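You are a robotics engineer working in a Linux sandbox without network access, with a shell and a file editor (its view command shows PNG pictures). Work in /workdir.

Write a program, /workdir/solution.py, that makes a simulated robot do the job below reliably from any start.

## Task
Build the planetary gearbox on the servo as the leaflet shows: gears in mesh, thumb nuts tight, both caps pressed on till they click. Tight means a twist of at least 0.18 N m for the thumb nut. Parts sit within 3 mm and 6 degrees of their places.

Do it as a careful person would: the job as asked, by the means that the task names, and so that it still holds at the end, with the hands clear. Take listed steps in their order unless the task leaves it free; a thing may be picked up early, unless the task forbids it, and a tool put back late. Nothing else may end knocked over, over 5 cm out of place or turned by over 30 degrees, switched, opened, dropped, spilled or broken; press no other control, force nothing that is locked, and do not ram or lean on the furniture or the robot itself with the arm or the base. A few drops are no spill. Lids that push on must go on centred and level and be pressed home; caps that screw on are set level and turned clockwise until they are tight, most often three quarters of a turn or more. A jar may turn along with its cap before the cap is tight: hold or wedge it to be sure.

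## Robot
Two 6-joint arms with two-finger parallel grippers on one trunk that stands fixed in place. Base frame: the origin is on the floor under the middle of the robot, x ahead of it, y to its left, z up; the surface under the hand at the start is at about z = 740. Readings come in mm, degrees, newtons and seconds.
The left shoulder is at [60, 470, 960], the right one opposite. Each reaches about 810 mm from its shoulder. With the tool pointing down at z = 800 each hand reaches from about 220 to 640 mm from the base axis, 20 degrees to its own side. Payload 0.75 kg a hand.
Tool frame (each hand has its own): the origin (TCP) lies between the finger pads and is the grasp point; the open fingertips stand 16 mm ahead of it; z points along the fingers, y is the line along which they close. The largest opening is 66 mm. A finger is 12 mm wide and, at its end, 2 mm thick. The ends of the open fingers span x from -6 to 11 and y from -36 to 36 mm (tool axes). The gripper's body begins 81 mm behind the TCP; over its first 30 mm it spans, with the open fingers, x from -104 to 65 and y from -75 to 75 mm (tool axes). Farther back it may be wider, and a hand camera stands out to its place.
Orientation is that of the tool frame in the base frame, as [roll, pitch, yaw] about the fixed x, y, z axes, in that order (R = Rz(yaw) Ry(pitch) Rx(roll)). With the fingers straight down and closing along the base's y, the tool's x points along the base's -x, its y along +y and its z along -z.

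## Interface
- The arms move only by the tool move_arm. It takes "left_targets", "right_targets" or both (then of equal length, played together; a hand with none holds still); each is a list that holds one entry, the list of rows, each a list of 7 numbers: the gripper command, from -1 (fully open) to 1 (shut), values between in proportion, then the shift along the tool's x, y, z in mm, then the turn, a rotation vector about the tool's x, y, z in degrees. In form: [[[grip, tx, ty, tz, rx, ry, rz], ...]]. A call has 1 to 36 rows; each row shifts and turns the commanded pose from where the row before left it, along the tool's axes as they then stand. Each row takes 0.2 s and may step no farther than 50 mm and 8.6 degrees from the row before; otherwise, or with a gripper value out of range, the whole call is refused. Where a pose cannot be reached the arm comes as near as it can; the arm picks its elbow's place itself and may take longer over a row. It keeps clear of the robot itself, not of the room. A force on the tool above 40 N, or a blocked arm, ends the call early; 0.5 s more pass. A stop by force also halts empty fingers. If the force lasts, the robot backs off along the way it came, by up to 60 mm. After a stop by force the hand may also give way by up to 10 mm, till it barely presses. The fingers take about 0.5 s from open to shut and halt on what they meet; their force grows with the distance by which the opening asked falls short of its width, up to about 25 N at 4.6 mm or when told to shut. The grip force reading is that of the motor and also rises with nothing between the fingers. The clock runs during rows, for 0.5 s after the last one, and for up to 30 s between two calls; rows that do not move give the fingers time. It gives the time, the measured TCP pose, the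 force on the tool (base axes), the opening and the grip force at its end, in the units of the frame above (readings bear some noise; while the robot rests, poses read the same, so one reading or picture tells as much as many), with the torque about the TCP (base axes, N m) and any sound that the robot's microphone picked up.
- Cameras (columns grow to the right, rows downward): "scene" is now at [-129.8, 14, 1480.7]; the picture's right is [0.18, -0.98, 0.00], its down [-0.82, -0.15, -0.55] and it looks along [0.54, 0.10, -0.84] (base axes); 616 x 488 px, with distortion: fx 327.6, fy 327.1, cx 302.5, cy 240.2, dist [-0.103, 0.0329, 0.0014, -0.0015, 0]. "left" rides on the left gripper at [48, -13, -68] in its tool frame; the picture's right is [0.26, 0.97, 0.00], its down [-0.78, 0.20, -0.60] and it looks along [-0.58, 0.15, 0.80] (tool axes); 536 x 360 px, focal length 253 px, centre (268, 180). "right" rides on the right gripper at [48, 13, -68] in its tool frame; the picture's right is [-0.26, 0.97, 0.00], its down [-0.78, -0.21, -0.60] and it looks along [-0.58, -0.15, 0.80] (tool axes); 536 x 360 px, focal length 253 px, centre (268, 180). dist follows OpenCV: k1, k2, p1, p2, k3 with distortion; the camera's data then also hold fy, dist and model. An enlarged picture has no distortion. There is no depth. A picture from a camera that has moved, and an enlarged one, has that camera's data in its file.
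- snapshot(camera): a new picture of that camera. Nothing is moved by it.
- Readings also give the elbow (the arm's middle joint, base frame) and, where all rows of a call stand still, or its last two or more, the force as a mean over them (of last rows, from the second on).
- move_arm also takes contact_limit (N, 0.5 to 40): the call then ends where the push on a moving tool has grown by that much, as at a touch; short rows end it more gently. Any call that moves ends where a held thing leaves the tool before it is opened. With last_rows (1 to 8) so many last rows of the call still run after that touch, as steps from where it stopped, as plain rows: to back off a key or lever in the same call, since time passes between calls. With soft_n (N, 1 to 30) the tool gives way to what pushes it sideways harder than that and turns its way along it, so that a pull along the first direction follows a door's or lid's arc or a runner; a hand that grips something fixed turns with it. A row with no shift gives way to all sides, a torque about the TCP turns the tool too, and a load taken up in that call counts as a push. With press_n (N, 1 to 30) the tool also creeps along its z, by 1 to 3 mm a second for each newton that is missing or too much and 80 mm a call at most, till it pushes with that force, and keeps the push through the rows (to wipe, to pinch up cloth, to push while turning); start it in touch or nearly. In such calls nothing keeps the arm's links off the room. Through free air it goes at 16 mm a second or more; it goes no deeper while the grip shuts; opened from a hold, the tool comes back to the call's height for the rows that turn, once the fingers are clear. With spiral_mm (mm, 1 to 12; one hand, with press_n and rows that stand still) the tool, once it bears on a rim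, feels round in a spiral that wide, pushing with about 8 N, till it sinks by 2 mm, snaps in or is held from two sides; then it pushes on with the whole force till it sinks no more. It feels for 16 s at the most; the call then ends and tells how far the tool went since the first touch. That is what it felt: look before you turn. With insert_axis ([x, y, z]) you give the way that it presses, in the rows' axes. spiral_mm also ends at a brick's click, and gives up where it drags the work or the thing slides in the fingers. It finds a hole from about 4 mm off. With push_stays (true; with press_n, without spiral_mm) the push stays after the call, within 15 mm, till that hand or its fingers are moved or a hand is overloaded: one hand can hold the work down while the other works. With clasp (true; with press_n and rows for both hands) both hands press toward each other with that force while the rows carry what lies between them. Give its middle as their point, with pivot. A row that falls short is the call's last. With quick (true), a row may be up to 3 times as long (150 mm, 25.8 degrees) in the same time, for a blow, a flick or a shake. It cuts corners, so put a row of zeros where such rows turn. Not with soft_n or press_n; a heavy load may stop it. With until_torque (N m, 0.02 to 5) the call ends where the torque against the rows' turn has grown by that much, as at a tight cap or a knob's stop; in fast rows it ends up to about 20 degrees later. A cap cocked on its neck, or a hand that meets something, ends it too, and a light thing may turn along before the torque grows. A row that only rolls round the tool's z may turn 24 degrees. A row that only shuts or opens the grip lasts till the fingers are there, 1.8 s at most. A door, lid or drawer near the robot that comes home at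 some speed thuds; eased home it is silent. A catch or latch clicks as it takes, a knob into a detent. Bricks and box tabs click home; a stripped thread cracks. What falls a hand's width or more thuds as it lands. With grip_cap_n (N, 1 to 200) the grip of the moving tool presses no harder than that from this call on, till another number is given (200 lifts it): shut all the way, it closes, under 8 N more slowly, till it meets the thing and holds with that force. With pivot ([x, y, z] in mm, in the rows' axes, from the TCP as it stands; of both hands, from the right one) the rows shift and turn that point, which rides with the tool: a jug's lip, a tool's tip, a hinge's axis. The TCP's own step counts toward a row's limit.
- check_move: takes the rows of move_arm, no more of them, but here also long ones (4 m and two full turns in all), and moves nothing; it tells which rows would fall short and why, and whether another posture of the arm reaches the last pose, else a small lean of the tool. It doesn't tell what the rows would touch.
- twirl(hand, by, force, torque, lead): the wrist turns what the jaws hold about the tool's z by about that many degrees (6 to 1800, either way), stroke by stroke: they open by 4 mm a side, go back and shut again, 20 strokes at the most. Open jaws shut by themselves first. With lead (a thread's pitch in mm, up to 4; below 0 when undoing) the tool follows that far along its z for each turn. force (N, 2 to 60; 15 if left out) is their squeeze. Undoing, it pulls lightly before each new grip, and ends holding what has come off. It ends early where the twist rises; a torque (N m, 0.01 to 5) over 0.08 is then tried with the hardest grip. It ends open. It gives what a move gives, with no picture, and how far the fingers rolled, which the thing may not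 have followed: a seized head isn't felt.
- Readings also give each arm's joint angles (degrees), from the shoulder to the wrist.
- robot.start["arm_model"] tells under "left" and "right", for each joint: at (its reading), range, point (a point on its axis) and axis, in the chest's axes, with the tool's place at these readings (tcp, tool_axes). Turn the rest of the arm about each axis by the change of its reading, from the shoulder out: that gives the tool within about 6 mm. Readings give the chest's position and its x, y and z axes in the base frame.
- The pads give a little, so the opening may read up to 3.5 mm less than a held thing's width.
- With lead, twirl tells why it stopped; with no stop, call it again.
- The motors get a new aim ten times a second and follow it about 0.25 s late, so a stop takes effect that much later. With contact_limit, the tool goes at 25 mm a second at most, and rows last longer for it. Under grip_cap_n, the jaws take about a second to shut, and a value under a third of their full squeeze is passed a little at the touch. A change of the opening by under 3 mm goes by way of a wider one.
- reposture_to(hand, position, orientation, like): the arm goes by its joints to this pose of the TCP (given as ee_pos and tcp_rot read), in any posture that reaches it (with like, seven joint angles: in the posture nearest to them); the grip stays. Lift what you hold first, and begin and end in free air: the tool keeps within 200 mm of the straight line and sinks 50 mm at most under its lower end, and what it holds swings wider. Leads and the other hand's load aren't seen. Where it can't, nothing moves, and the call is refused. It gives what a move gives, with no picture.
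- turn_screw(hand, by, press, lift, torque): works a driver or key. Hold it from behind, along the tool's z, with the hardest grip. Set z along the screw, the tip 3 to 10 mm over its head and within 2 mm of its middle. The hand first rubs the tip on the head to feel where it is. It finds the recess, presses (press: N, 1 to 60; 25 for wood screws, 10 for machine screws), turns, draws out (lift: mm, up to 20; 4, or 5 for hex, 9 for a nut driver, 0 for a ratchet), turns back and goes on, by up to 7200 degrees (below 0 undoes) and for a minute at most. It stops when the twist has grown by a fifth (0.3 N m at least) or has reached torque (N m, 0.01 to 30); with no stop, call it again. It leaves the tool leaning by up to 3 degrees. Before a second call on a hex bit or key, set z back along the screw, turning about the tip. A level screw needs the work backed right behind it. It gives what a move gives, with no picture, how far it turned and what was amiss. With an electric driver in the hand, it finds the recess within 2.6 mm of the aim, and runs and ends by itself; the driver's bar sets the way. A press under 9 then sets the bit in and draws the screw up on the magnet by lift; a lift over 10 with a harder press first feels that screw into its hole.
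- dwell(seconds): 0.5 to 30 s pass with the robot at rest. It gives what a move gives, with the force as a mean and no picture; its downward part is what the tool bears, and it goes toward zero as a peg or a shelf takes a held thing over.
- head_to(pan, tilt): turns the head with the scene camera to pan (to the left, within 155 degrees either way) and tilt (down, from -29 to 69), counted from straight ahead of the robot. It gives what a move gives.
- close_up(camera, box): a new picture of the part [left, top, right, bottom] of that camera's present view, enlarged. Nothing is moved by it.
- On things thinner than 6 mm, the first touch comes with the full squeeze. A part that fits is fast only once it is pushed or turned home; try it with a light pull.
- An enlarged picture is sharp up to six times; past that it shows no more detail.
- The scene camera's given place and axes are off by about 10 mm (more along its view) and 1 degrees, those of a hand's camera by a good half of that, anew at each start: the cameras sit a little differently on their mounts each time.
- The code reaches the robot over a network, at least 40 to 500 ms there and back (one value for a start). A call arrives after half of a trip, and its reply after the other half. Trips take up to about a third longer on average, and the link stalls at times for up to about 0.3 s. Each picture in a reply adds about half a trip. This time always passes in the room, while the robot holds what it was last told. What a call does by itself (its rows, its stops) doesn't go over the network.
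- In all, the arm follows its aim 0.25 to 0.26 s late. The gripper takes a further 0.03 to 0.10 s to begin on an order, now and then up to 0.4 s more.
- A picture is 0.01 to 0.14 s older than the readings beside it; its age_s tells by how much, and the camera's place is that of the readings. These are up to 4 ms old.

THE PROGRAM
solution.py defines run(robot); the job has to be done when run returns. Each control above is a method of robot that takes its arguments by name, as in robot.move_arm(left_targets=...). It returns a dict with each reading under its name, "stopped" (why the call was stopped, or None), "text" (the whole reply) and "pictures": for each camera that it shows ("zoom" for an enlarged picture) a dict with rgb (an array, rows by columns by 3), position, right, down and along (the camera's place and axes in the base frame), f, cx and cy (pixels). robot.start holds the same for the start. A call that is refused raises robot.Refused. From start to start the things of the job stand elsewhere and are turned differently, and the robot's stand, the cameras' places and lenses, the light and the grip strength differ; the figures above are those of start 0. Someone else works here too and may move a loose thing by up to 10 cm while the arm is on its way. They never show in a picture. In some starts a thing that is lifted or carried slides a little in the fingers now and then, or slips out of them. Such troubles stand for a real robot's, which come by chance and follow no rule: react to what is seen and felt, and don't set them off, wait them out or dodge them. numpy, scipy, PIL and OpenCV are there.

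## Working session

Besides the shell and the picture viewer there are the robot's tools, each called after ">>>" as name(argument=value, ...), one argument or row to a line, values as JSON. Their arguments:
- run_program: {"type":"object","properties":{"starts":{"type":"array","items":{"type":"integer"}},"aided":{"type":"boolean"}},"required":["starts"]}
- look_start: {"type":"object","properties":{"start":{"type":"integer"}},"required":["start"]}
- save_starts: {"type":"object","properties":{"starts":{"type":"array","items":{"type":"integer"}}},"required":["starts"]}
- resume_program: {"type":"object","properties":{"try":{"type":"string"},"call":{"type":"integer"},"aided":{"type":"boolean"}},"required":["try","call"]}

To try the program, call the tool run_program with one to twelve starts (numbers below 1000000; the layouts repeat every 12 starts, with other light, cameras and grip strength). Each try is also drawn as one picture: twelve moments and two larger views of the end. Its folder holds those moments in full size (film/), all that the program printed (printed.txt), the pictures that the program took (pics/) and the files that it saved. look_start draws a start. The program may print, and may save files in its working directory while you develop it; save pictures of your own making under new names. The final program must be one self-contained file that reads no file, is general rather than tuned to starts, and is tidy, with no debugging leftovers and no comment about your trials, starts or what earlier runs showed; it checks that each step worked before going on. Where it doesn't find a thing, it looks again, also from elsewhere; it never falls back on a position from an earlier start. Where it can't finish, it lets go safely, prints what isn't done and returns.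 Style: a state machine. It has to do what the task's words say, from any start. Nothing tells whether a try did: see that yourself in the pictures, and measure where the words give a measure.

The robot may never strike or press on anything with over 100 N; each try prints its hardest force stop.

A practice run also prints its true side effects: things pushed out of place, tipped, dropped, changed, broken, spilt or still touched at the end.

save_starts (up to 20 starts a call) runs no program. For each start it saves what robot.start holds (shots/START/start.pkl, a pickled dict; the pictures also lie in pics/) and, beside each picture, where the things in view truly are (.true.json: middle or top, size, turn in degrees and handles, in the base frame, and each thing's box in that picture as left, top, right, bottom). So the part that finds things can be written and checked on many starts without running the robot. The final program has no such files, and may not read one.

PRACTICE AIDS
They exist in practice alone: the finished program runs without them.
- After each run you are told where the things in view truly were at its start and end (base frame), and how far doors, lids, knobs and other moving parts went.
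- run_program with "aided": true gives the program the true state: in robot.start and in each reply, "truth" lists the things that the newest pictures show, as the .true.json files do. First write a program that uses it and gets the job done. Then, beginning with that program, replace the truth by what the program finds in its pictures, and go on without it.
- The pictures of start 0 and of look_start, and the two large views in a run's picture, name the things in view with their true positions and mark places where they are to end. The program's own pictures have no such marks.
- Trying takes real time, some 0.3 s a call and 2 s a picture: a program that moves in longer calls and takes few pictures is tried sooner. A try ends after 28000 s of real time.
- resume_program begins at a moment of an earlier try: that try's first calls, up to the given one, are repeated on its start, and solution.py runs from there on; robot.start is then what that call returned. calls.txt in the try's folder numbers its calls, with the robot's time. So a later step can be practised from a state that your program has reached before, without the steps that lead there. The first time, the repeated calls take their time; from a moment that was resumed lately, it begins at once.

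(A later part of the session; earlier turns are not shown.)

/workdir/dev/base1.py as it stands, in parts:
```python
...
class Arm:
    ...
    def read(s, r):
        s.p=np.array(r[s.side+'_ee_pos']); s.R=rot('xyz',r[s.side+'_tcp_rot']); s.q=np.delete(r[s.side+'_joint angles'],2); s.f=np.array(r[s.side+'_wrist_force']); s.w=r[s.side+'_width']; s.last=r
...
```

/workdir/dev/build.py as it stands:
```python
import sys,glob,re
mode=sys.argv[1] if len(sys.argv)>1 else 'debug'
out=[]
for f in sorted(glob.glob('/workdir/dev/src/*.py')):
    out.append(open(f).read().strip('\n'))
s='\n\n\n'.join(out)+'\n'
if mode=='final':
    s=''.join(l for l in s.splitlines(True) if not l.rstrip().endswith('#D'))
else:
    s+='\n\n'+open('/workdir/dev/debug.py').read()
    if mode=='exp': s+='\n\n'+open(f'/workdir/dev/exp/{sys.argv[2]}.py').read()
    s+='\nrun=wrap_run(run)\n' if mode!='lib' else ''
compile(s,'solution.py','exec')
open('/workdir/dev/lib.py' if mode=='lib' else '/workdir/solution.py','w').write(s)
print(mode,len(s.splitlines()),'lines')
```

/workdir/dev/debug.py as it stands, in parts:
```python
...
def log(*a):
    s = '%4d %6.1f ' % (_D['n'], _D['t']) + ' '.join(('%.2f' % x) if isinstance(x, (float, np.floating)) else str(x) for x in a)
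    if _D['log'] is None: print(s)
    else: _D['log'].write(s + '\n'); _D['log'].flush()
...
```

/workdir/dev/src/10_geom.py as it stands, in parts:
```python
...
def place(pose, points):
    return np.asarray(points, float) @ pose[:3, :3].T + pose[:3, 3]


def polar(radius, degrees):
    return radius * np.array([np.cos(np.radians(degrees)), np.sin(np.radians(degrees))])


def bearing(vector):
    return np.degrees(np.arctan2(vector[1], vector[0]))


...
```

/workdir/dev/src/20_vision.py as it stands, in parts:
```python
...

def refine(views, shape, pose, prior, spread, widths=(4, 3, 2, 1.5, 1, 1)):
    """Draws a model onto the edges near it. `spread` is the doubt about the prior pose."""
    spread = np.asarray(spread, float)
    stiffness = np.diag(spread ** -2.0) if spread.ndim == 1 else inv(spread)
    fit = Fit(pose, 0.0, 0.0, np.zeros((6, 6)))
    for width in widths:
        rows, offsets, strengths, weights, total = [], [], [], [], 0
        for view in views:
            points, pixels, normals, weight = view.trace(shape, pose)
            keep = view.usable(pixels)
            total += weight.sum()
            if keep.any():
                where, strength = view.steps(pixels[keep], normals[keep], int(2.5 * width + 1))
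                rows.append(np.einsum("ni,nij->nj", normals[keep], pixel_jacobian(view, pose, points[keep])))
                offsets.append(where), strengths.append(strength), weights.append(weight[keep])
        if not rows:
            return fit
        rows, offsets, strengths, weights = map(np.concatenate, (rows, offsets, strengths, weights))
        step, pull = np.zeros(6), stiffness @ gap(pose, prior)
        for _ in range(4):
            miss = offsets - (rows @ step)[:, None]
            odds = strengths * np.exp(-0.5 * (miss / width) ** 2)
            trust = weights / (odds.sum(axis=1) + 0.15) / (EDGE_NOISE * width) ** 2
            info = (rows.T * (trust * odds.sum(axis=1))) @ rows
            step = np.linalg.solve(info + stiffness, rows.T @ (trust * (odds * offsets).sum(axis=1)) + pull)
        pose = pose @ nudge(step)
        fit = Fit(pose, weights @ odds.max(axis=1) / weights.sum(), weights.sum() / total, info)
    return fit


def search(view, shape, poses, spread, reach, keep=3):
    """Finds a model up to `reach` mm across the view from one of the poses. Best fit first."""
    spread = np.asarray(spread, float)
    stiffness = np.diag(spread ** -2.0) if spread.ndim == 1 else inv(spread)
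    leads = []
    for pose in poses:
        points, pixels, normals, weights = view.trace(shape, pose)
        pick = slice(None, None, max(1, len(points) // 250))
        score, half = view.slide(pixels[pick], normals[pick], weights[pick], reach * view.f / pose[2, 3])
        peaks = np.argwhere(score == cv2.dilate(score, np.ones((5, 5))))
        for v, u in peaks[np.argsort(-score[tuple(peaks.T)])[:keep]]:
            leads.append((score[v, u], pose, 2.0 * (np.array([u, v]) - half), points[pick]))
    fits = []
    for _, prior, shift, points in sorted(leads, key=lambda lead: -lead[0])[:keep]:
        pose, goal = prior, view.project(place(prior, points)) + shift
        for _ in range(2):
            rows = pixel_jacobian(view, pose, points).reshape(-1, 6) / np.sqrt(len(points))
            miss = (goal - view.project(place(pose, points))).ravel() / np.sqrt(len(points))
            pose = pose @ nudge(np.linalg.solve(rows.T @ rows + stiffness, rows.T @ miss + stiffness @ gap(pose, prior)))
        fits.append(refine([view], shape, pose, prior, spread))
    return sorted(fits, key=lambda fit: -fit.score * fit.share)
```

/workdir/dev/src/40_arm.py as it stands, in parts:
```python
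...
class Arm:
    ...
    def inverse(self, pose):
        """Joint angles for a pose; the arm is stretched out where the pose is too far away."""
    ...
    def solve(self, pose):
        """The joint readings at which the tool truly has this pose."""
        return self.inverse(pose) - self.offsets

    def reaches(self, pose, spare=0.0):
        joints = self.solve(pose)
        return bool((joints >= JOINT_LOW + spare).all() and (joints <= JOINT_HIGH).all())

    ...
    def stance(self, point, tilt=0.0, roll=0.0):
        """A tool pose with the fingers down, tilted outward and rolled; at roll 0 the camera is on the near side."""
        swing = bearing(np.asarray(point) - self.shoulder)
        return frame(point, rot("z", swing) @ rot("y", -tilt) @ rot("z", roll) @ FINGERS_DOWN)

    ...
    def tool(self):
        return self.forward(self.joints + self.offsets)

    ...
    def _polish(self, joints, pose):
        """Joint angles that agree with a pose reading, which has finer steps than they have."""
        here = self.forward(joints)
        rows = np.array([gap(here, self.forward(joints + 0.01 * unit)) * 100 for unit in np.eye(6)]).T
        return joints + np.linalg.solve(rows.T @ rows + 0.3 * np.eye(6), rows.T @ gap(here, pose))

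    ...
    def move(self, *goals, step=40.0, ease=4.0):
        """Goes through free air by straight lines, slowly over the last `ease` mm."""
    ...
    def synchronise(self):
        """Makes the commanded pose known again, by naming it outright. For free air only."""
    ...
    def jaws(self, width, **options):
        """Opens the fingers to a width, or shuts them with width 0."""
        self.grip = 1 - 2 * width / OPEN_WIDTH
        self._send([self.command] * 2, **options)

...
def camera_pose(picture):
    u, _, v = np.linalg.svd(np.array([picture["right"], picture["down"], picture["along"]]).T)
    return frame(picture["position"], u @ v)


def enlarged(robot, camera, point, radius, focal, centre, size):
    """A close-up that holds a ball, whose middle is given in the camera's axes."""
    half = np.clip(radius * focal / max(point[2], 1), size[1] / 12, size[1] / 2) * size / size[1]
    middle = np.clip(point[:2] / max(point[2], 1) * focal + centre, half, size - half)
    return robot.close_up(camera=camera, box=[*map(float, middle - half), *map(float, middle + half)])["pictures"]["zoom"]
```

View /workdir/start0/pics/000_scene.png

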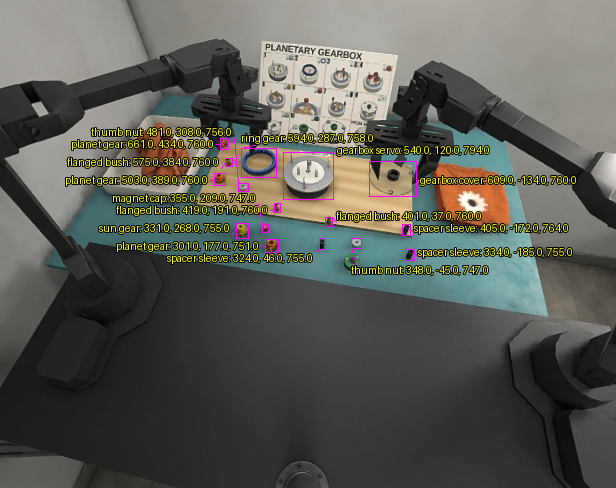

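```bash
cd /workdir/dev; cat > lay.py <<'E'
import json,glob,numpy as np,pickle,cv2
ims=[]
for st in range(12):
    t=json.load(open(glob.glob(f'/workdir/shots/{st}/pics/*scene*.true.json')[0]))
    if st==0: print(str(t)[:700])
    T=t if isinstance(t,list) else t.get('things')
    print(st,' '.join('%s(%d,%d,%d)'%(x['name'].split()[0][:2]+x['name'].split()[-1][:1],*x['centre']) for x in T))
E
python3 lay.py; ls ../runs ../runs/004_start0 | head -40
```

```text
{'time_s': 0.0, 'things': [{'name': 'gearbox servo', 'centre': [540.0, 120.0, 794.0], 'size': [148.0, 148.0, 90.0], 'yaw': -90.0, 'tilt': 0, 'foot_top_z': [749.0, 839.0], 'box': [283, 152, 333, 199]}, {'name': 'ring gear', 'centre': [594.0, 287.0, 758.0], 'size': [109.0, 109.0, 18.0], 'yaw': -74.0, 'tilt': 0, 'foot_top_z': [749.0, 767.0], 'box': [241, 148, 276, 177]}, {'name': 'flanged bush', 'centre': [575.0, 384.0, 760.0], 'size': [18.0, 18.0, 22.0], 'yaw': 61.0, 'tilt': 0, 'foot_top_z': [749.0, 771.0], 'box': [225, 158, 232, 166]}, {'name': 'planet gear', 'centre': [661.0, 434.0, 760.0], 'size': [34.0, 34.0, 22.0], 'yaw': 39.0, 'tilt': 0, 'foot_top_z': [749.0, 771.0], 'box': [220, 138, 22
0 ges(540,120,794) rig(594,287,758) flb(575,384,760) plg(661,434,760) flb(401,37,760) plg(503,389,760) flb(419,191,760) plg(301,177,751) sug(331,268,755) sps(334,-185,755) sps(324,46,755) sps(405,-172,764) gec(609,-134,760) mac(355,209,747) thn(481,308,756) thn(348,-45,747)
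1 ges(550,120,794) rig(613,290,758) flb(650,62,760) plg(661,121,760) flb(521,391,760) plg(524,301,760) flb(414,167,760) plg(279,234,751) sug(337,65,755) sps(499,-121,764) sps(542,-188,764) sps(268,33,755) gec(610,-66,760) mac(351,438,747) thn(415,0,756) thn(368,244,747)
2 ges(540,120,794) rig(591,311,758) flb(484,446,751) plg(585,443,757) flb(414,353,760) plg(326,362,751) flb(271,353,751) plg(483,357,760) sug(386,188,760) sps(474,-208,755) sps(639,88,764) sps(320,-5,755) gec(595,-67,760) mac(657,215,756) thn(298,115,747) thn(388,-243,747)
3 ges(501,115,794) rig(533,299,758) flb(284,306,751) plg(607,429,760) flb(324,143,751) plg(656,160,760) flb(407,392,760) plg(757,404,751) sug(422,311,764) sps(343,306,755) sps(617,65,764) sps(547,-172,764) gec(605,-64,760) mac(510,429,756) thn(346,235,747) thn(605,-180,756)
4 ges(540,120,794) rig(536,368,758) flb(320,189,751) plg(412,285,760) flb(387,60,751) plg(657,116,760) flb(347,104,751) plg(730,418,751) sug(272,184,755) sps(381,228,747) sps(307,-98,755) sps(350,-173,755) gec(609,-51,760) mac(421,414,756) thn(546,-172,756) thn(298,130,747)
5 ges(540,120,794) rig(607,300,758) flb(639,51,760) plg(481,366,760) flb(343,29,751) plg(570,397,760) flb(318,300,751) plg(461,432,760) sug(668,198,764) sps(304,58,755) sps(308,124,755) sps(497,-48,764) gec(595,-67,760) mac(332,414,747) thn(428,-34,756) thn(346,178,747)
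6 ges(530,112,794) rig(600,278,758) flb(395,443,751) plg(765,431,751) flb(274,-2,751) plg(438,411,760) flb(511,353,760) plg(408,187,760) sug(309,174,755) sps(420,-131,764) sps(645,145,764) sps(653,26,764) gec(575,-124,760) mac(476,366,756) thn(311,-128,747) thn(452,-2,756)
7 ges(483,138,794) rig(558,296,758) flb(584,151,760) plg(618,415,760) plg(682,445,756) flb(674,62,760) plg(343,207,751) sug(357,281,755) sps(476,308,764) sps(444,-94,764) sps(376,2,755) gec(610,-72,760) mac(296,294,747) thn(581,-207,752) thn(323,-147,747) thn(303,-3,747)
8 ges(540,120,794) rig(608,288,758) flb(429,-38,760) plg(319,307,751) flb(285,154,751) plg(695,447,751) flb(387,289,751) plg(632,433,760) sug(429,105,764) sps(387,215,755) sps(647,125,764) sps(376,-25,755) gec(595,-67,760) mac(575,397,756) thn(432,43,756) thn(347,103,747)
9 ges(540,120,794) rig(590,295,758) flb(413,207,760) plg(666,424,760) flb(345,212,751) plg(559,433,760) flb(650,163,760) plg(405,445,757) sug(311,277,755) sps(391,-199,755) sps(677,91,764) sps(391,5,755) gec(595,-67,760) mac(470,281,756) thn(331,91,747) thn(358,-47,747)
10 ges(540,120,794) rig(608,288,758) flb(426,418,760) plg(741,426,751) flb(469,-39,760) plg(421,266,760) flb(668,111,760) plg(651,198,760) sug(653,392,764) sps(424,-110,764) sps(407,86,764) sps(312,-1,755) gec(595,-67,760) mac(432,319,756) thn(348,45,747) thn(422,193,756)
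11 ges(540,120,794) rig(608,288,758) flb(533,6,760) plg(292,244,751) flb(355,285,751) plg(498,444,757) flb(456,298,760) plg(770,369,751) sug(661,137,764) sps(370,-27,755) sps(409,185,764) sps(366,95,755) gec(607,-144,760) mac(652,208,756) thn(481,-186,756) thn(426,90,756)
../runs:
002_start0
003_start0
004_start0
004_start5
004_start9
005_start0
005_start5
005_start9

../runs/004_start0:
calls.txt
film
film.png
log.pkl
pics
printed.txt
solution.py
```

```bash
cd /workdir/dev; python3 - <<'E'
import re
s=open('src/20_vision.py').read()
s=s.replace('''def refine(views, shape, pose, prior, spread, widths=(4, 3, 2, 1.5, 1, 1)):
    """Draws a model onto the edges near it. `spread` is the doubt about the prior pose."""''','''def refine(sights, pose, prior, spread, widths=(4, 3, 2, 1.5, 1, 1)):
    """Draws a model onto the edges near it, in pairs (view, shape). `spread` is the doubt about the prior pose."""''')
s=s.replace("        for view in views:\n            points, pixels","        for view, shape in sights:\n            points, pixels")
s=s.replace("refine([view], shape, pose, prior, spread)","refine([(view, shape)], pose, prior, spread)")
open('src/20_vision.py','w').write(s)
E
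cat > exp/collect.py <<'E'
def keep(pic):
    p=dict(pic); p['rgb']=cv2.imencode('.png',pic['rgb'])[1]; return p
def viewpoints(arm, target, count):
    toward = bearing(target - arm.shoulder)
    found = []
    for swing, reach, height, tilt, roll in itertools.product(
            range(-24, 25, 8), range(340, 620, 40), (110, 170), (0, 15, 30), range(-120, 121, 30)):
        point = np.r_[arm.shoulder[:2] + polar(reach, toward + swing), target[2] + height]
        if not 260 < point[0] < target[0] + 20:
            continue
        pose = arm.stance(point, tilt, roll)
        seen = place(inv(pose @ arm.mount), target)
        if 150 < seen[2] < 380 and abs(seen[0]) < 0.3 * seen[2] and -0.4 < seen[1] / seen[2] < -0.1 and arm.reaches(pose, 12):
            found.append(pose)
    joints = np.array([arm.solve(pose) * [3, 2, 1.5, 1, 1.5, 0.8] for pose in found])
    chosen = [int(np.argmin([norm(pose[:3, 3] - target) for pose in found]))]
    while len(chosen) < count:
        chosen.append(int(norm(joints[:, None] - joints[chosen], axis=2).min(axis=1).argmax()))
    return [found[k] for k in sorted(chosen, key=lambda k: joints[k, 5])]
def run(robot):
    out=dict(start={k:v for k,v in robot.start.items() if k!='pictures'},fing=[],views=[],scene=[])
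    out['start']['pictures']={k:keep(v) for k,v in robot.start['pictures'].items()}
    arms=[Arm(robot,'left'),Arm(robot,'right')]
    park={'left':np.array([330,480,1000.]),'right':np.array([330,-400,1000.])}
    for arm in arms:
        arm.synchronise()
        for w in (26,66):
            arm.jaws(w)
            out['fing'].append((arm.side,arm.width,keep(robot.close_up(camera=arm.side,box=[90,90,446,329] if w>50 else [150,110,386,268])['pictures']['zoom'])))
        arm.move(arm.stance(park[arm.side]))
        log(arm.side,'park',gap(arm.stance(park[arm.side]),arm.tool),arm.droop)
    robot.head_to(pan=10,tilt=50)
    r=robot.snapshot(camera='scene'); pic=r['pictures']['scene']; out['scene'].append(keep(pic)); out['truth']=r.get('truth')
    C=camera_pose(pic); c=np.array([pic['cx'],pic['cy']]); size=np.array(pic['rgb'].shape[1::-1])
    for p,rad in [((480,100,745),400)]+[((x,y,745),170) for x in (350,620) for y in (380,100,-180)]:
        out['scene'].append(keep(enlarged(robot,'scene',place(inv(C),p),rad,pic['f'],c,size)))
    S=np.array([t for t in robot.start['truth'] if 'servo' in t['name']][0]['centre'])+[0,0,10]
    for arm in arms:
        for pose in viewpoints(arm,S,8):
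            arm.move(pose); j=arm.joints.copy()
            pic=enlarged(robot,arm.side,place(inv(arm.tool@arm.mount),S),125,arm.focal,arm.centre,arm.size)
            j2=arm._polish(j,camera_pose(pic)@inv(arm.stated_mount))
            log(arm.side,pose[:3,3],'q',j,'miss',gap(pose,arm.tool),'dq',j2-j)
            out['views'].append((arm.side,j,keep(pic),arm.inverse(arm.command)))
        arm.move(arm.stance(park[arm.side]))
    _pickle.dump(out,open('data.pkl','wb'))
E
python3 build.py exp collect
```

```text
exp 735 lines
```

>>> run_program(
  starts=[0,1,2,3,4,5,6,7,8,9,10,11],
  aided=true,
)

```text
start 0: the program ran to its end; ended at 82 s after 55 calls; force stops 0; side effects: none; picture: runs/006_start0/film.png
truly, at the start (base frame, mm): gearbox servo middle [540.0, 120.0, 794.0], turned -90.0 degrees; ring gear middle [594.0, 287.0, 758.0], turned -74.0 degrees; flanged bush middle [575.0, 384.0, 760.0], turned 61.0 degrees; planet gear middle [661.0, 434.0, 760.0], turned 39.0 degrees; flanged bush middle [401.0, 37.0, 760.0], turned 143.0 degrees; planet gear middle [503.0, 389.0, 760.0], turned -86.0 degrees; flanged bush middle [419.0, 191.0, 760.0], turned 179.0 degrees; planet gear middle [301.0, 177.0, 751.0], turned 35.0 degrees; sun gear middle [331.0, 268.0, 755.0], turned 149.0 degrees; spacer sleeve middle [334.0, -185.0, 755.0], turned -152.0 degrees; spacer sleeve middle [324.0, 46.0, 755.0], turned 76.0 degrees; spacer sleeve middle [405.0, -172.0, 764.0], turned -119.0 degrees; gearbox cover middle [609.0, -134.0, 760.0], turned -93.0 degrees; magnet cap middle [355.0, 209.0, 747.0], turned -4.0 degrees; thumb nut middle [481.0, 308.0, 756.0], turned 139.0 degrees; thumb nut middle [348.0, -45.0, 747.0], turned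 89.0 degrees
truly, at the end (base frame, mm): gearbox servo middle [540.0, 120.0, 794.0], turned -90.0 degrees; ring gear middle [594.0, 287.0, 758.0], turned -74.0 degrees; flanged bush middle [575.0, 384.0, 760.0], turned 61.0 degrees; planet gear middle [661.0, 434.0, 760.0], turned 39.0 degrees; flanged bush middle [401.0, 37.0, 760.0], turned 143.0 degrees; planet gear middle [503.0, 389.0, 760.0], turned -86.0 degrees; flanged bush middle [419.0, 191.0, 760.0], turned 179.0 degrees; planet gear middle [301.0, 177.0, 751.0], turned 35.0 degrees; sun gear middle [331.0, 268.0, 755.0], turned 149.0 degrees; spacer sleeve middle [334.0, -185.0, 755.0], turned -152.0 degrees; spacer sleeve middle [324.0, 46.0, 755.0], turned 76.0 degrees; spacer sleeve middle [405.0, -172.0, 764.0], turned -119.0 degrees; gearbox cover middle [609.0, -134.0, 760.0], turned -93.0 degrees; magnet cap middle [355.0, 209.0, 747.0], turned -4.0 degrees; thumb nut middle [481.0, 308.0, 756.0], turned 139.0 degrees; thumb nut middle [348.0, -45.0, 747.0], turned 89.0 degrees

start 1: the program ran to its end; ended at 93 s after 55 calls; force stops 0; side effects: none; picture: runs/006_start1/film.png
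truly, at the start (base frame, mm): gearbox servo middle [550.0, 120.0, 794.0], turned -88.0 degrees; ring gear middle [613.0, 290.0, 758.0], turned -88.0 degrees; flanged bush middle [650.0, 62.0, 760.0], turned -20.0 degrees; planet gear middle [661.0, 121.0, 760.0], turned 75.0 degrees; flanged bush middle [521.0, 391.0, 760.0], turned -155.0 degrees; planet gear middle [524.0, 301.0, 760.0], turned 173.0 degrees; flanged bush middle [414.0, 167.0, 760.0], turned 44.0 degrees; planet gear middle [279.0, 234.0, 751.0], turned 69.0 degrees; sun gear middle [337.0, 65.0, 755.0], turned 112.0 degrees; spacer sleeve middle [499.0, -121.0, 764.0], turned -79.0 degrees; spacer sleeve middle [542.0, -188.0, 764.0], turned -125.0 degrees; spacer sleeve middle [268.0, 33.0, 755.0], turned -91.0 degrees; gearbox cover middle [610.0, -66.0, 760.0], turned -88.0 degrees; magnet cap middle [351.0, 438.0, 747.0], turned 27.0 degrees; thumb nut middle [415.0, 0.0, 756.0], turned -25.0 degrees; thumb nut middle [368.0, 244.0, 747.0], turned 134.0 degrees
truly, at the end (base frame, mm): gearbox servo middle [550.0, 120.0, 794.0], turned -88.0 degrees; ring gear middle [613.0, 290.0, 758.0], turned -88.0 degrees; flanged bush middle [650.0, 62.0, 760.0], turned -20.0 degrees; planet gear middle [661.0, 121.0, 760.0], turned 75.0 degrees; flanged bush middle [521.0, 391.0, 760.0], turned -155.0 degrees; planet gear middle [524.0, 301.0, 760.0], turned 173.0 degrees; flanged bush middle [414.0, 167.0, 760.0], turned 44.0 degrees; planet gear middle [279.0, 234.0, 751.0], turned 69.0 degrees; sun gear middle [337.0, 65.0, 755.0], turned 112.0 degrees; spacer sleeve middle [499.0, -121.0, 764.0], turned -79.0 degrees; spacer sleeve middle [542.0, -188.0, 764.0], turned -125.0 degrees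; spacer sleeve middle [268.0, 33.0, 755.0], turned -91.0 degrees; gearbox cover middle [610.0, -66.0, 760.0], turned -88.0 degrees; magnet cap middle [351.0, 438.0, 747.0], turned 27.0 degrees; thumb nut middle [415.0, 0.0, 756.0], turned -25.0 degrees; thumb nut middle [368.0, 244.0, 747.0], turned 134.0 degrees

start 2: the program ran to its end; ended at 78 s after 55 calls; force stops 0; side effects: none; picture: runs/006_start2/film.png
truly, at the start (base frame, mm): gearbox servo middle [540.0, 120.0, 794.0], turned -90.0 degrees; ring gear middle [591.0, 311.0, 758.0], turned 89.0 degrees; flanged bush middle [484.0, 446.0, 751.0], turned -133.0 degrees; planet gear middle [585.0, 443.0, 757.0], turned -170.0 degrees; flanged bush middle [414.0, 353.0, 760.0], turned -137.0 degrees; planet gear middle [326.0, 362.0, 751.0], turned -137.0 degrees; flanged bush middle [271.0, 353.0, 751.0], turned -27.0 degrees; planet gear middle [483.0, 357.0, 760.0], turned 161.0 degrees; sun gear middle [386.0, 188.0, 760.0], turned 74.0 degrees; spacer sleeve middle [474.0, -208.0, 755.0], turned 129.0 degrees; spacer sleeve middle [639.0, 88.0, 764.0], turned 75.0 degrees; spacer sleeve middle [320.0, -5.0, 755.0], turned 150.0 degrees; gearbox cover middle [595.0, -67.0, 760.0], turned -90.0 degrees; magnet cap middle [657.0, 215.0, 756.0], turned -179.0 degrees; thumb nut middle [298.0, 115.0, 747.0], turned -138.0 degrees; thumb nut middle [388.0, -243.0, 747.0], turned -36.0 degrees
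truly, at the end (base frame, mm): gearbox servo middle [540.0, 120.0, 794.0], turned -90.0 degrees; ring gear middle [591.0, 311.0, 758.0], turned 89.0 degrees; flanged bush middle [484.0, 446.0, 751.0], turned -133.0 degrees; planet gear middle [585.0, 443.0, 757.0], turned -170.0 degrees; flanged bush middle [414.0, 353.0, 760.0], turned -137.0 degrees; planet gear middle [326.0, 362.0, 751.0], turned -137.0 degrees; flanged bush middle [271.0, 353.0, 751.0], turned -27.0 degrees; planet gear middle [483.0, 357.0, 760.0], turned 161.0 degrees; sun gear middle [386.0, 188.0, 760.0], turned 74.0 degrees; spacer sleeve middle [474.0, -208.0, 755.0], turned 129.0 degrees; spacer sleeve middle [639.0, 88.0, 764.0], turned 75.0 degrees; spacer sleeve middle [320.0, -5.0, 755.0], turned 150.0 degrees; gearbox cover middle [595.0, -67.0, 760.0], turned -90.0 degrees; magnet cap middle [657.0, 215.0, 756.0], turned -179.0 degrees; thumb nut middle [298.0, 115.0, 747.0], turned -138.0 degrees; thumb nut middle [388.0, -243.0, 747.0], turned -36.0 degrees

start 3: the program ran to its end; ended at 99 s after 55 calls; force stops 0; side effects: none; picture: runs/006_start3/film.png
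truly, at the start (base frame, mm): gearbox servo middle [501.0, 115.0, 794.0], turned 8.0 degrees; ring gear middle [533.0, 299.0, 758.0], turned -131.0 degrees; flanged bush middle [284.0, 306.0, 751.0], turned 44.0 degrees; planet gear middle [607.0, 429.0, 760.0], turned -47.0 degrees; flanged bush middle [324.0, 143.0, 751.0], turned -53.0 degrees; planet gear middle [656.0, 160.0, 760.0], turned -117.0 degrees; flanged bush middle [407.0, 392.0, 760.0], turned 160.0 degrees; planet gear middle [757.0, 404.0, 751.0], turned 73.0 degrees; sun gear middle [422.0, 311.0, 764.0], turned 111.0 degrees; spacer sleeve middle [343.0, 306.0, 755.0], turned -160.0 degrees; spacer sleeve middle [617.0, 65.0, 764.0], turned -152.0 degrees; spacer sleeve middle [547.0, -172.0, 764.0], turned -32.0 degrees; gearbox cover middle [605.0, -64.0, 760.0], turned -8.0 degrees; magnet cap middle [510.0, 429.0, 756.0], turned 0.0 degrees; thumb nut middle [346.0, 235.0, 747.0], turned 28.0 degrees; thumb nut middle [605.0, -180.0, 756.0], turned -18.0 degrees
truly, at the end (base frame, mm): gearbox servo middle [501.0, 115.0, 794.0], turned 8.0 degrees; ring gear middle [533.0, 299.0, 758.0], turned -131.0 degrees; flanged bush middle [284.0, 306.0, 751.0], turned 44.0 degrees; planet gear middle [607.0, 429.0, 760.0], turned -47.0 degrees; flanged bush middle [324.0, 143.0, 751.0], turned -53.0 degrees; planet gear middle [656.0, 160.0, 760.0], turned -117.0 degrees; flanged bush middle [407.0, 392.0, 760.0], turned 160.0 degrees; planet gear middle [757.0, 404.0, 751.0], turned 73.0 degrees; sun gear middle [422.0, 311.0, 764.0], turned 111.0 degrees; spacer sleeve middle [343.0, 306.0, 755.0], turned -160.0 degrees; spacer sleeve middle [617.0, 65.0, 764.0], turned -152.0 degrees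; spacer sleeve middle [547.0, -172.0, 764.0], turned -32.0 degrees; gearbox cover middle [605.0, -64.0, 760.0], turned -8.0 degrees; magnet cap middle [510.0, 429.0, 756.0], turned 0.0 degrees; thumb nut middle [346.0, 235.0, 747.0], turned 28.0 degrees; thumb nut middle [605.0, -180.0, 756.0], turned -18.0 degrees

start 4: the program ran to its end; ended at 74 s after 55 calls; force stops 0; side effects: none; picture: runs/006_start4/film.png
truly, at the start (base frame, mm): gearbox servo middle [540.0, 120.0, 794.0], turned -90.0 degrees; ring gear middle [536.0, 368.0, 758.0], turned 152.0 degrees; flanged bush middle [320.0, 189.0, 751.0], turned -115.0 degrees; planet gear middle [412.0, 285.0, 760.0], turned -147.0 degrees; flanged bush middle [387.0, 60.0, 751.0], turned -160.0 degrees; planet gear middle [657.0, 116.0, 760.0], turned 73.0 degrees; flanged bush middle [347.0, 104.0, 751.0], turned 168.0 degrees; planet gear middle [730.0, 418.0, 751.0], turned 175.0 degrees; sun gear middle [272.0, 184.0, 755.0], turned 165.0 degrees; spacer sleeve middle [381.0, 228.0, 747.0], turned 97.0 degrees; spacer sleeve middle [307.0, -98.0, 755.0], turned 137.0 degrees; spacer sleeve middle [350.0, -173.0, 755.0], turned -140.0 degrees; gearbox cover middle [609.0, -51.0, 760.0], turned 92.0 degrees; magnet cap middle [421.0, 414.0, 756.0], turned 96.0 degrees; thumb nut middle [546.0, -172.0, 756.0], turned 94.0 degrees; thumb nut middle [298.0, 130.0, 747.0], turned 26.0 degrees
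truly, at the end (base frame, mm): gearbox servo middle [540.0, 120.0, 794.0], turned -90.0 degrees; ring gear middle [536.0, 368.0, 758.0], turned 152.0 degrees; flanged bush middle [320.0, 189.0, 751.0], turned -115.0 degrees; planet gear middle [412.0, 285.0, 760.0], turned -147.0 degrees; flanged bush middle [387.0, 60.0, 751.0], turned -160.0 degrees; planet gear middle [657.0, 116.0, 760.0], turned 73.0 degrees; flanged bush middle [347.0, 104.0, 751.0], turned 168.0 degrees; planet gear middle [730.0, 418.0, 751.0], turned 175.0 degrees; sun gear middle [272.0, 184.0, 755.0], turned 165.0 degrees; spacer sleeve middle [381.0, 228.0, 747.0], turned 97.0 degrees; spacer sleeve middle [307.0, -98.0, 755.0], turned 137.0 degrees; spacer sleeve middle [350.0, -173.0, 755.0], turned -140.0 degrees; gearbox cover middle [609.0, -51.0, 760.0], turned 92.0 degrees; magnet cap middle [421.0, 414.0, 756.0], turned 96.0 degrees; thumb nut middle [546.0, -172.0, 756.0], turned 94.0 degrees; thumb nut middle [298.0, 130.0, 747.0], turned 26.0 degrees

start 5: the program ran to its end; ended at 72 s after 55 calls; force stops 0; side effects: none; picture: runs/006_start5/film.png
truly, at the start (base frame, mm): gearbox servo middle [540.0, 120.0, 794.0], turned -90.0 degrees; ring gear middle [607.0, 300.0, 758.0], turned -170.0 degrees; flanged bush middle [639.0, 51.0, 760.0], turned -177.0 degrees; planet gear middle [481.0, 366.0, 760.0], turned 78.0 degrees; flanged bush middle [343.0, 29.0, 751.0], turned 141.0 degrees; planet gear middle [570.0, 397.0, 760.0], turned -90.0 degrees; flanged bush middle [318.0, 300.0, 751.0], turned 136.0 degrees; planet gear middle [461.0, 432.0, 760.0], turned 34.0 degrees; sun gear middle [668.0, 198.0, 764.0], turned 169.0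 degrees; spacer sleeve middle [304.0, 58.0, 755.0], turned -135.0 degrees; spacer sleeve middle [308.0, 124.0, 755.0], turned 83.0 degrees; spacer sleeve middle [497.0, -48.0, 764.0], turned -120.0 degrees; gearbox cover middle [595.0, -67.0, 760.0], turned -90.0 degrees; magnet cap middle [332.0, 414.0, 747.0], turned -102.0 degrees; thumb nut middle [428.0, -34.0, 756.0], turned 173.0 degrees; thumb nut middle [346.0, 178.0, 747.0], turned -66.0 degrees
truly, at the end (base frame, mm): gearbox servo middle [540.0, 120.0, 794.0], turned -90.0 degrees; ring gear middle [607.0, 300.0, 758.0], turned -170.0 degrees; flanged bush middle [639.0, 51.0, 760.0], turned -177.0 degrees; planet gear middle [481.0, 366.0, 760.0], turned 78.0 degrees; flanged bush middle [343.0, 29.0, 751.0], turned 141.0 degrees; planet gear middle [570.0, 397.0, 760.0], turned -90.0 degrees; flanged bush middle [318.0, 300.0, 751.0], turned 136.0 degrees; planet gear middle [461.0, 432.0, 760.0], turned 34.0 degrees; sun gear middle [668.0, 198.0, 764.0], turned 169.0 degrees; spacer sleeve middle [304.0, 58.0, 755.0], turned -135.0 degrees; spacer sleeve middle [308.0, 124.0, 755.0], turned 83.0 degrees; spacer sleeve middle [497.0, -48.0, 764.0], turned -120.0 degrees; gearbox cover middle [595.0, -67.0, 760.0], turned -90.0 degrees; magnet cap middle [332.0, 414.0, 747.0], turned -102.0 degrees; thumb nut middle [428.0, -34.0, 756.0], turned 173.0 degrees; thumb nut middle [346.0, 178.0, 747.0], turned -66.0 degrees

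start 6: the program ran to its end; ended at 72 s after 55 calls; force stops 0; side effects: none; picture: runs/006_start6/film.png
truly, at the start (base frame, mm): gearbox servo middle [530.0, 112.0, 794.0], turned -91.0 degrees; ring gear middle [600.0, 278.0, 758.0], turned -91.0 degrees; flanged bush middle [395.0, 443.0, 751.0], turned 104.0 degrees; planet gear middle [765.0, 431.0, 751.0], turned 128.0 degrees; flanged bush middle [274.0, -2.0, 751.0], turned -162.0 degrees; planet gear middle [438.0, 411.0, 760.0], turned -90.0 degrees; flanged bush middle [511.0, 353.0, 760.0], turned -15.0 degrees; planet gear middle [408.0, 187.0, 760.0], turned 18.0 degrees; sun gear middle [309.0, 174.0, 755.0], turned -167.0 degrees; spacer sleeve middle [420.0, -131.0, 764.0], turned -21.0 degrees; spacer sleeve middle [645.0, 145.0, 764.0], turned 128.0 degrees; spacer sleeve middle [653.0, 26.0, 764.0], turned -125.0 degrees; gearbox cover middle [575.0, -124.0, 760.0], turned 4.0 degrees; magnet cap middle [476.0, 366.0, 756.0], turned 16.0 degrees; thumb nut middle [311.0, -128.0, 747.0], turned -19.0 degrees; thumb nut middle [452.0, -2.0, 756.0], turned -114.0 degrees
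truly, at the end (base frame, mm): gearbox servo middle [530.0, 112.0, 794.0], turned -91.0 degrees; ring gear middle [600.0, 278.0, 758.0], turned -91.0 degrees; flanged bush middle [395.0, 443.0, 751.0], turned 104.0 degrees; planet gear middle [765.0, 431.0, 751.0], turned 128.0 degrees; flanged bush middle [274.0, -2.0, 751.0], turned -162.0 degrees; planet gear middle [438.0, 411.0, 760.0], turned -90.0 degrees; flanged bush middle [511.0, 353.0, 760.0], turned -15.0 degrees; planet gear middle [408.0, 187.0, 760.0], turned 18.0 degrees; sun gear middle [309.0, 174.0, 755.0], turned -167.0 degrees; spacer sleeve middle [420.0, -131.0, 764.0], turned -21.0 degrees; spacer sleeve middle [645.0, 145.0, 764.0], turned 128.0 degrees; spacer sleeve middle [653.0, 26.0, 764.0], turned -125.0 degrees; gearbox cover middle [575.0, -124.0, 760.0], turned 4.0 degrees; magnet cap middle [476.0, 366.0, 756.0], turned 16.0 degrees; thumb nut middle [311.0, -128.0, 747.0], turned -19.0 degrees; thumb nut middle [452.0, -2.0, 756.0], turned -114.0 degrees

start 7: the program ran to its end; ended at 72 s after 55 calls; force stops 0; side effects: none; picture: runs/006_start7/film.png
truly, at the start (base frame, mm): gearbox servo middle [483.0, 138.0, 794.0], turned 90.0 degrees; ring gear middle [558.0, 296.0, 758.0], turned 173.0 degrees; flanged bush middle [584.0, 151.0, 760.0], turned -176.0 degrees; planet gear middle [618.0, 415.0, 760.0], turned -46.0 degrees; planet gear middle [682.0, 445.0, 756.0], turned 90.0 degrees; flanged bush middle [674.0, 62.0, 760.0], turned -57.0 degrees; planet gear middle [343.0, 207.0, 751.0], turned 16.0 degrees; sun gear middle [357.0, 281.0, 755.0], turned 53.0 degrees; spacer sleeve middle [476.0, 308.0, 764.0], turned -174.0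 degrees; spacer sleeve middle [444.0, -94.0, 764.0], turned -33.0 degrees; spacer sleeve middle [376.0, 2.0, 755.0], turned -12.0 degrees; gearbox cover middle [610.0, -72.0, 760.0], turned -90.0 degrees; magnet cap middle [296.0, 294.0, 747.0], turned -131.0 degrees; thumb nut middle [581.0, -207.0, 752.0], turned -174.0 degrees; thumb nut middle [323.0, -147.0, 747.0], turned 1.0 degrees; thumb nut middle [303.0, -3.0, 747.0], turned 101.0 degrees
truly, at the end (base frame, mm): gearbox servo middle [483.0, 138.0, 794.0], turned 90.0 degrees; ring gear middle [558.0, 296.0, 758.0], turned 173.0 degrees; flanged bush middle [584.0, 151.0, 760.0], turned -176.0 degrees; planet gear middle [618.0, 415.0, 760.0], turned -46.0 degrees; flanged bush middle [676.0, 197.0, 760.0], turned 96.0 degrees; planet gear middle [682.0, 445.0, 756.0], turned 90.0 degrees; flanged bush middle [674.0, 62.0, 760.0], turned -57.0 degrees; planet gear middle [343.0, 207.0, 751.0], turned 16.0 degrees; sun gear middle [357.0, 281.0, 755.0], turned 53.0 degrees; spacer sleeve middle [476.0, 308.0, 764.0], turned -174.0 degrees; spacer sleeve middle [444.0, -94.0, 764.0], turned -33.0 degrees; spacer sleeve middle [376.0, 2.0, 755.0], turned -12.0 degrees; gearbox cover middle [610.0, -72.0, 760.0], turned -90.0 degrees; magnet cap middle [296.0, 294.0, 747.0], turned -131.0 degrees; thumb nut middle [581.0, -207.0, 752.0], turned -174.0 degrees; thumb nut middle [323.0, -147.0, 747.0], turned 1.0 degrees

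start 8: the program ran to its end; ended at 78 s after 55 calls; force stops 0; side effects: none; picture: runs/006_start8/film.png
truly, at the start (base frame, mm): gearbox servo middle [540.0, 120.0, 794.0], turned -90.0 degrees; ring gear middle [608.0, 288.0, 758.0], turned -90.0 degrees; flanged bush middle [429.0, -38.0, 760.0], turned -156.0 degrees; planet gear middle [319.0, 307.0, 751.0], turned 124.0 degrees; flanged bush middle [285.0, 154.0, 751.0], turned -152.0 degrees; planet gear middle [695.0, 447.0, 751.0], turned -100.0 degrees; flanged bush middle [387.0, 289.0, 751.0], turned -107.0 degrees; planet gear middle [632.0, 433.0, 760.0], turned 108.0 degrees; sun gear middle [429.0, 105.0, 764.0], turned 122.0 degrees; spacer sleeve middle [387.0, 215.0, 755.0], turned 5.0 degrees; spacer sleeve middle [647.0, 125.0, 764.0], turned 48.0 degrees; spacer sleeve middle [376.0, -25.0, 755.0], turned 54.0 degrees; gearbox cover middle [595.0, -67.0, 760.0], turned -90.0 degrees; magnet cap middle [575.0, 397.0, 756.0], turned -64.0 degrees; thumb nut middle [432.0, 43.0, 756.0], turned 102.0 degrees; thumb nut middle [347.0, 103.0, 747.0], turned -115.0 degrees
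truly, at the end (base frame, mm): gearbox servo middle [540.0, 120.0, 794.0], turned -90.0 degrees; ring gear middle [608.0, 288.0, 758.0], turned -90.0 degrees; flanged bush middle [429.0, -38.0, 760.0], turned -156.0 degrees; planet gear middle [319.0, 307.0, 751.0], turned 124.0 degrees; flanged bush middle [285.0, 154.0, 751.0], turned -152.0 degrees; planet gear middle [695.0, 447.0, 751.0], turned -100.0 degrees; flanged bush middle [387.0, 289.0, 751.0], turned -107.0 degrees; planet gear middle [632.0, 433.0, 760.0], turned 108.0 degrees; sun gear middle [429.0, 105.0, 764.0], turned 122.0 degrees; spacer sleeve middle [387.0, 215.0, 755.0], turned 5.0 degrees; spacer sleeve middle [647.0, 125.0, 764.0], turned 48.0 degrees; spacer sleeve middle [376.0, -25.0, 755.0], turned 54.0 degrees; gearbox cover middle [595.0, -67.0, 760.0], turned -90.0 degrees; magnet cap middle [575.0, 397.0, 756.0], turned -64.0 degrees; thumb nut middle [432.0, 43.0, 756.0], turned 102.0 degrees; thumb nut middle [347.0, 103.0, 747.0], turned -115.0 degrees

start 9: the program ran to its end; ended at 89 s after 55 calls; force stops 0; side effects: none; picture: runs/006_start9/film.png
truly, at the start (base frame, mm): gearbox servo middle [540.0, 120.0, 794.0], turned -90.0 degrees; ring gear middle [590.0, 295.0, 758.0], turned -179.0 degrees; flanged bush middle [413.0, 207.0, 760.0], turned -13.0 degrees; planet gear middle [666.0, 424.0, 760.0], turned -166.0 degrees; flanged bush middle [345.0, 212.0, 751.0], turned -106.0 degrees; planet gear middle [559.0, 433.0, 760.0], turned -1.0 degrees; flanged bush middle [650.0, 163.0, 760.0], turned 122.0 degrees; planet gear middle [405.0, 445.0, 757.0], turned -91.0 degrees; sun gear middle [311.0, 277.0, 755.0], turned 99.0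 degrees; spacer sleeve middle [391.0, -199.0, 755.0], turned 137.0 degrees; spacer sleeve middle [677.0, 91.0, 764.0], turned 166.0 degrees; spacer sleeve middle [391.0, 5.0, 755.0], turned 15.0 degrees; gearbox cover middle [595.0, -67.0, 760.0], turned -90.0 degrees; magnet cap middle [470.0, 281.0, 756.0], turned -21.0 degrees; thumb nut middle [331.0, 91.0, 747.0], turned -180.0 degrees; thumb nut middle [358.0, -47.0, 747.0], turned 116.0 degrees
truly, at the end (base frame, mm): gearbox servo middle [540.0, 120.0, 794.0], turned -90.0 degrees; ring gear middle [590.0, 295.0, 758.0], turned -179.0 degrees; flanged bush middle [413.0, 207.0, 760.0], turned -13.0 degrees; planet gear middle [666.0, 424.0, 760.0], turned -166.0 degrees; flanged bush middle [345.0, 212.0, 751.0], turned -106.0 degrees; planet gear middle [559.0, 433.0, 760.0], turned -1.0 degrees; flanged bush middle [650.0, 163.0, 760.0], turned 122.0 degrees; planet gear middle [405.0, 445.0, 757.0], turned -91.0 degrees; sun gear middle [311.0, 277.0, 755.0], turned 99.0 degrees; spacer sleeve middle [391.0, -199.0, 755.0], turned 137.0 degrees; spacer sleeve middle [677.0, 91.0, 764.0], turned 166.0 degrees; spacer sleeve middle [391.0, 5.0, 755.0], turned 15.0 degrees; gearbox cover middle [595.0, -67.0, 760.0], turned -90.0 degrees; magnet cap middle [470.0, 281.0, 756.0], turned -21.0 degrees; thumb nut middle [331.0, 91.0, 747.0], turned -180.0 degrees; thumb nut middle [358.0, -47.0, 747.0], turned 116.0 degrees

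start 10: the program ran to its end; ended at 81 s after 55 calls; force stops 0; side effects: none; picture: runs/006_start10/film.png
truly, at the start (base frame, mm): gearbox servo middle [540.0, 120.0, 794.0], turned -90.0 degrees; ring gear middle [608.0, 288.0, 758.0], turned -90.0 degrees; flanged bush middle [426.0, 418.0, 760.0], turned -123.0 degrees; planet gear middle [741.0, 426.0, 751.0], turned -98.0 degrees; flanged bush middle [469.0, -39.0, 760.0], turned 48.0 degrees; planet gear middle [421.0, 266.0, 760.0], turned 146.0 degrees; flanged bush middle [668.0, 111.0, 760.0], turned 67.0 degrees; planet gear middle [651.0, 198.0, 760.0], turned 153.0 degrees; sun gear middle [653.0, 392.0, 764.0], turned 40.0 degrees; spacer sleeve middle [424.0, -110.0, 764.0], turned 74.0 degrees; spacer sleeve middle [407.0, 86.0, 764.0], turned 87.0 degrees; spacer sleeve middle [312.0, -1.0, 755.0], turned -133.0 degrees; gearbox cover middle [595.0, -67.0, 760.0], turned -90.0 degrees; magnet cap middle [432.0, 319.0, 756.0], turned -43.0 degrees; thumb nut middle [348.0, 45.0, 747.0], turned 136.0 degrees; thumb nut middle [422.0, 193.0, 756.0], turned 137.0 degrees
truly, at the end (base frame, mm): gearbox servo middle [540.0, 120.0, 794.0], turned -90.0 degrees; ring gear middle [608.0, 288.0, 758.0], turned -90.0 degrees; flanged bush middle [426.0, 418.0, 760.0], turned -123.0 degrees; planet gear middle [741.0, 426.0, 751.0], turned -98.0 degrees; flanged bush middle [469.0, -39.0, 760.0], turned 48.0 degrees; planet gear middle [421.0, 266.0, 760.0], turned 146.0 degrees; flanged bush middle [668.0, 111.0, 760.0], turned 67.0 degrees; planet gear middle [651.0, 198.0, 760.0], turned 153.0 degrees; sun gear middle [653.0, 392.0, 764.0], turned 40.0 degrees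; spacer sleeve middle [424.0, -110.0, 764.0], turned 74.0 degrees; spacer sleeve middle [407.0, 86.0, 764.0], turned 87.0 degrees; spacer sleeve middle [312.0, -1.0, 755.0], turned -133.0 degrees; gearbox cover middle [595.0, -67.0, 760.0], turned -90.0 degrees; magnet cap middle [432.0, 319.0, 756.0], turned -43.0 degrees; thumb nut middle [348.0, 45.0, 747.0], turned 136.0 degrees; thumb nut middle [422.0, 193.0, 756.0], turned 137.0 degrees

start 11: the program ran to its end; ended at 74 s after 55 calls; force stops 0; side effects: none; picture: runs/006_start11/film.png
truly, at the start (base frame, mm): gearbox servo middle [540.0, 120.0, 794.0], turned -90.0 degrees; ring gear middle [608.0, 288.0, 758.0], turned -90.0 degrees; flanged bush middle [533.0, 6.0, 760.0], turned 17.0 degrees; planet gear middle [292.0, 244.0, 751.0], turned 129.0 degrees; flanged bush middle [355.0, 285.0, 751.0], turned -116.0 degrees; planet gear middle [498.0, 444.0, 757.0], turned -113.0 degrees; flanged bush middle [456.0, 298.0, 760.0], turned -49.0 degrees; planet gear middle [770.0, 369.0, 751.0], turned 88.0 degrees; sun gear middle [661.0, 137.0, 764.0], turned 79.0 degrees; spacer sleeve middle [370.0, -27.0, 755.0], turned -71.0 degrees; spacer sleeve middle [409.0, 185.0, 764.0], turned -11.0 degrees; spacer sleeve middle [366.0, 95.0, 755.0], turned 148.0 degrees; gearbox cover middle [607.0, -144.0, 760.0], turned 175.0 degrees; magnet cap middle [652.0, 208.0, 756.0], turned 45.0 degrees; thumb nut middle [481.0, -186.0, 756.0], turned 146.0 degrees; thumb nut middle [426.0, 90.0, 756.0], turned 144.0 degrees
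truly, at the end (base frame, mm): gearbox servo middle [540.0, 120.0, 794.0], turned -90.0 degrees; ring gear middle [608.0, 288.0, 758.0], turned -90.0 degrees; flanged bush middle [533.0, 6.0, 760.0], turned 17.0 degrees; planet gear middle [292.0, 244.0, 751.0], turned 129.0 degrees; flanged bush middle [355.0, 285.0, 751.0], turned -116.0 degrees; planet gear middle [498.0, 444.0, 757.0], turned -113.0 degrees; flanged bush middle [456.0, 298.0, 760.0], turned -49.0 degrees; planet gear middle [770.0, 369.0, 751.0], turned 88.0 degrees; sun gear middle [661.0, 137.0, 764.0], turned 79.0 degrees; spacer sleeve middle [370.0, -27.0, 755.0], turned -71.0 degrees; spacer sleeve middle [409.0, 185.0, 764.0], turned -11.0 degrees; spacer sleeve middle [366.0, 95.0, 755.0], turned 148.0 degrees; gearbox cover middle [607.0, -144.0, 760.0], turned 175.0 degrees; magnet cap middle [652.0, 208.0, 756.0], turned 45.0 degrees; thumb nut middle [481.0, -186.0, 756.0], turned 146.0 degrees; thumb nut middle [426.0, 90.0, 756.0], turned 144.0 degrees
```

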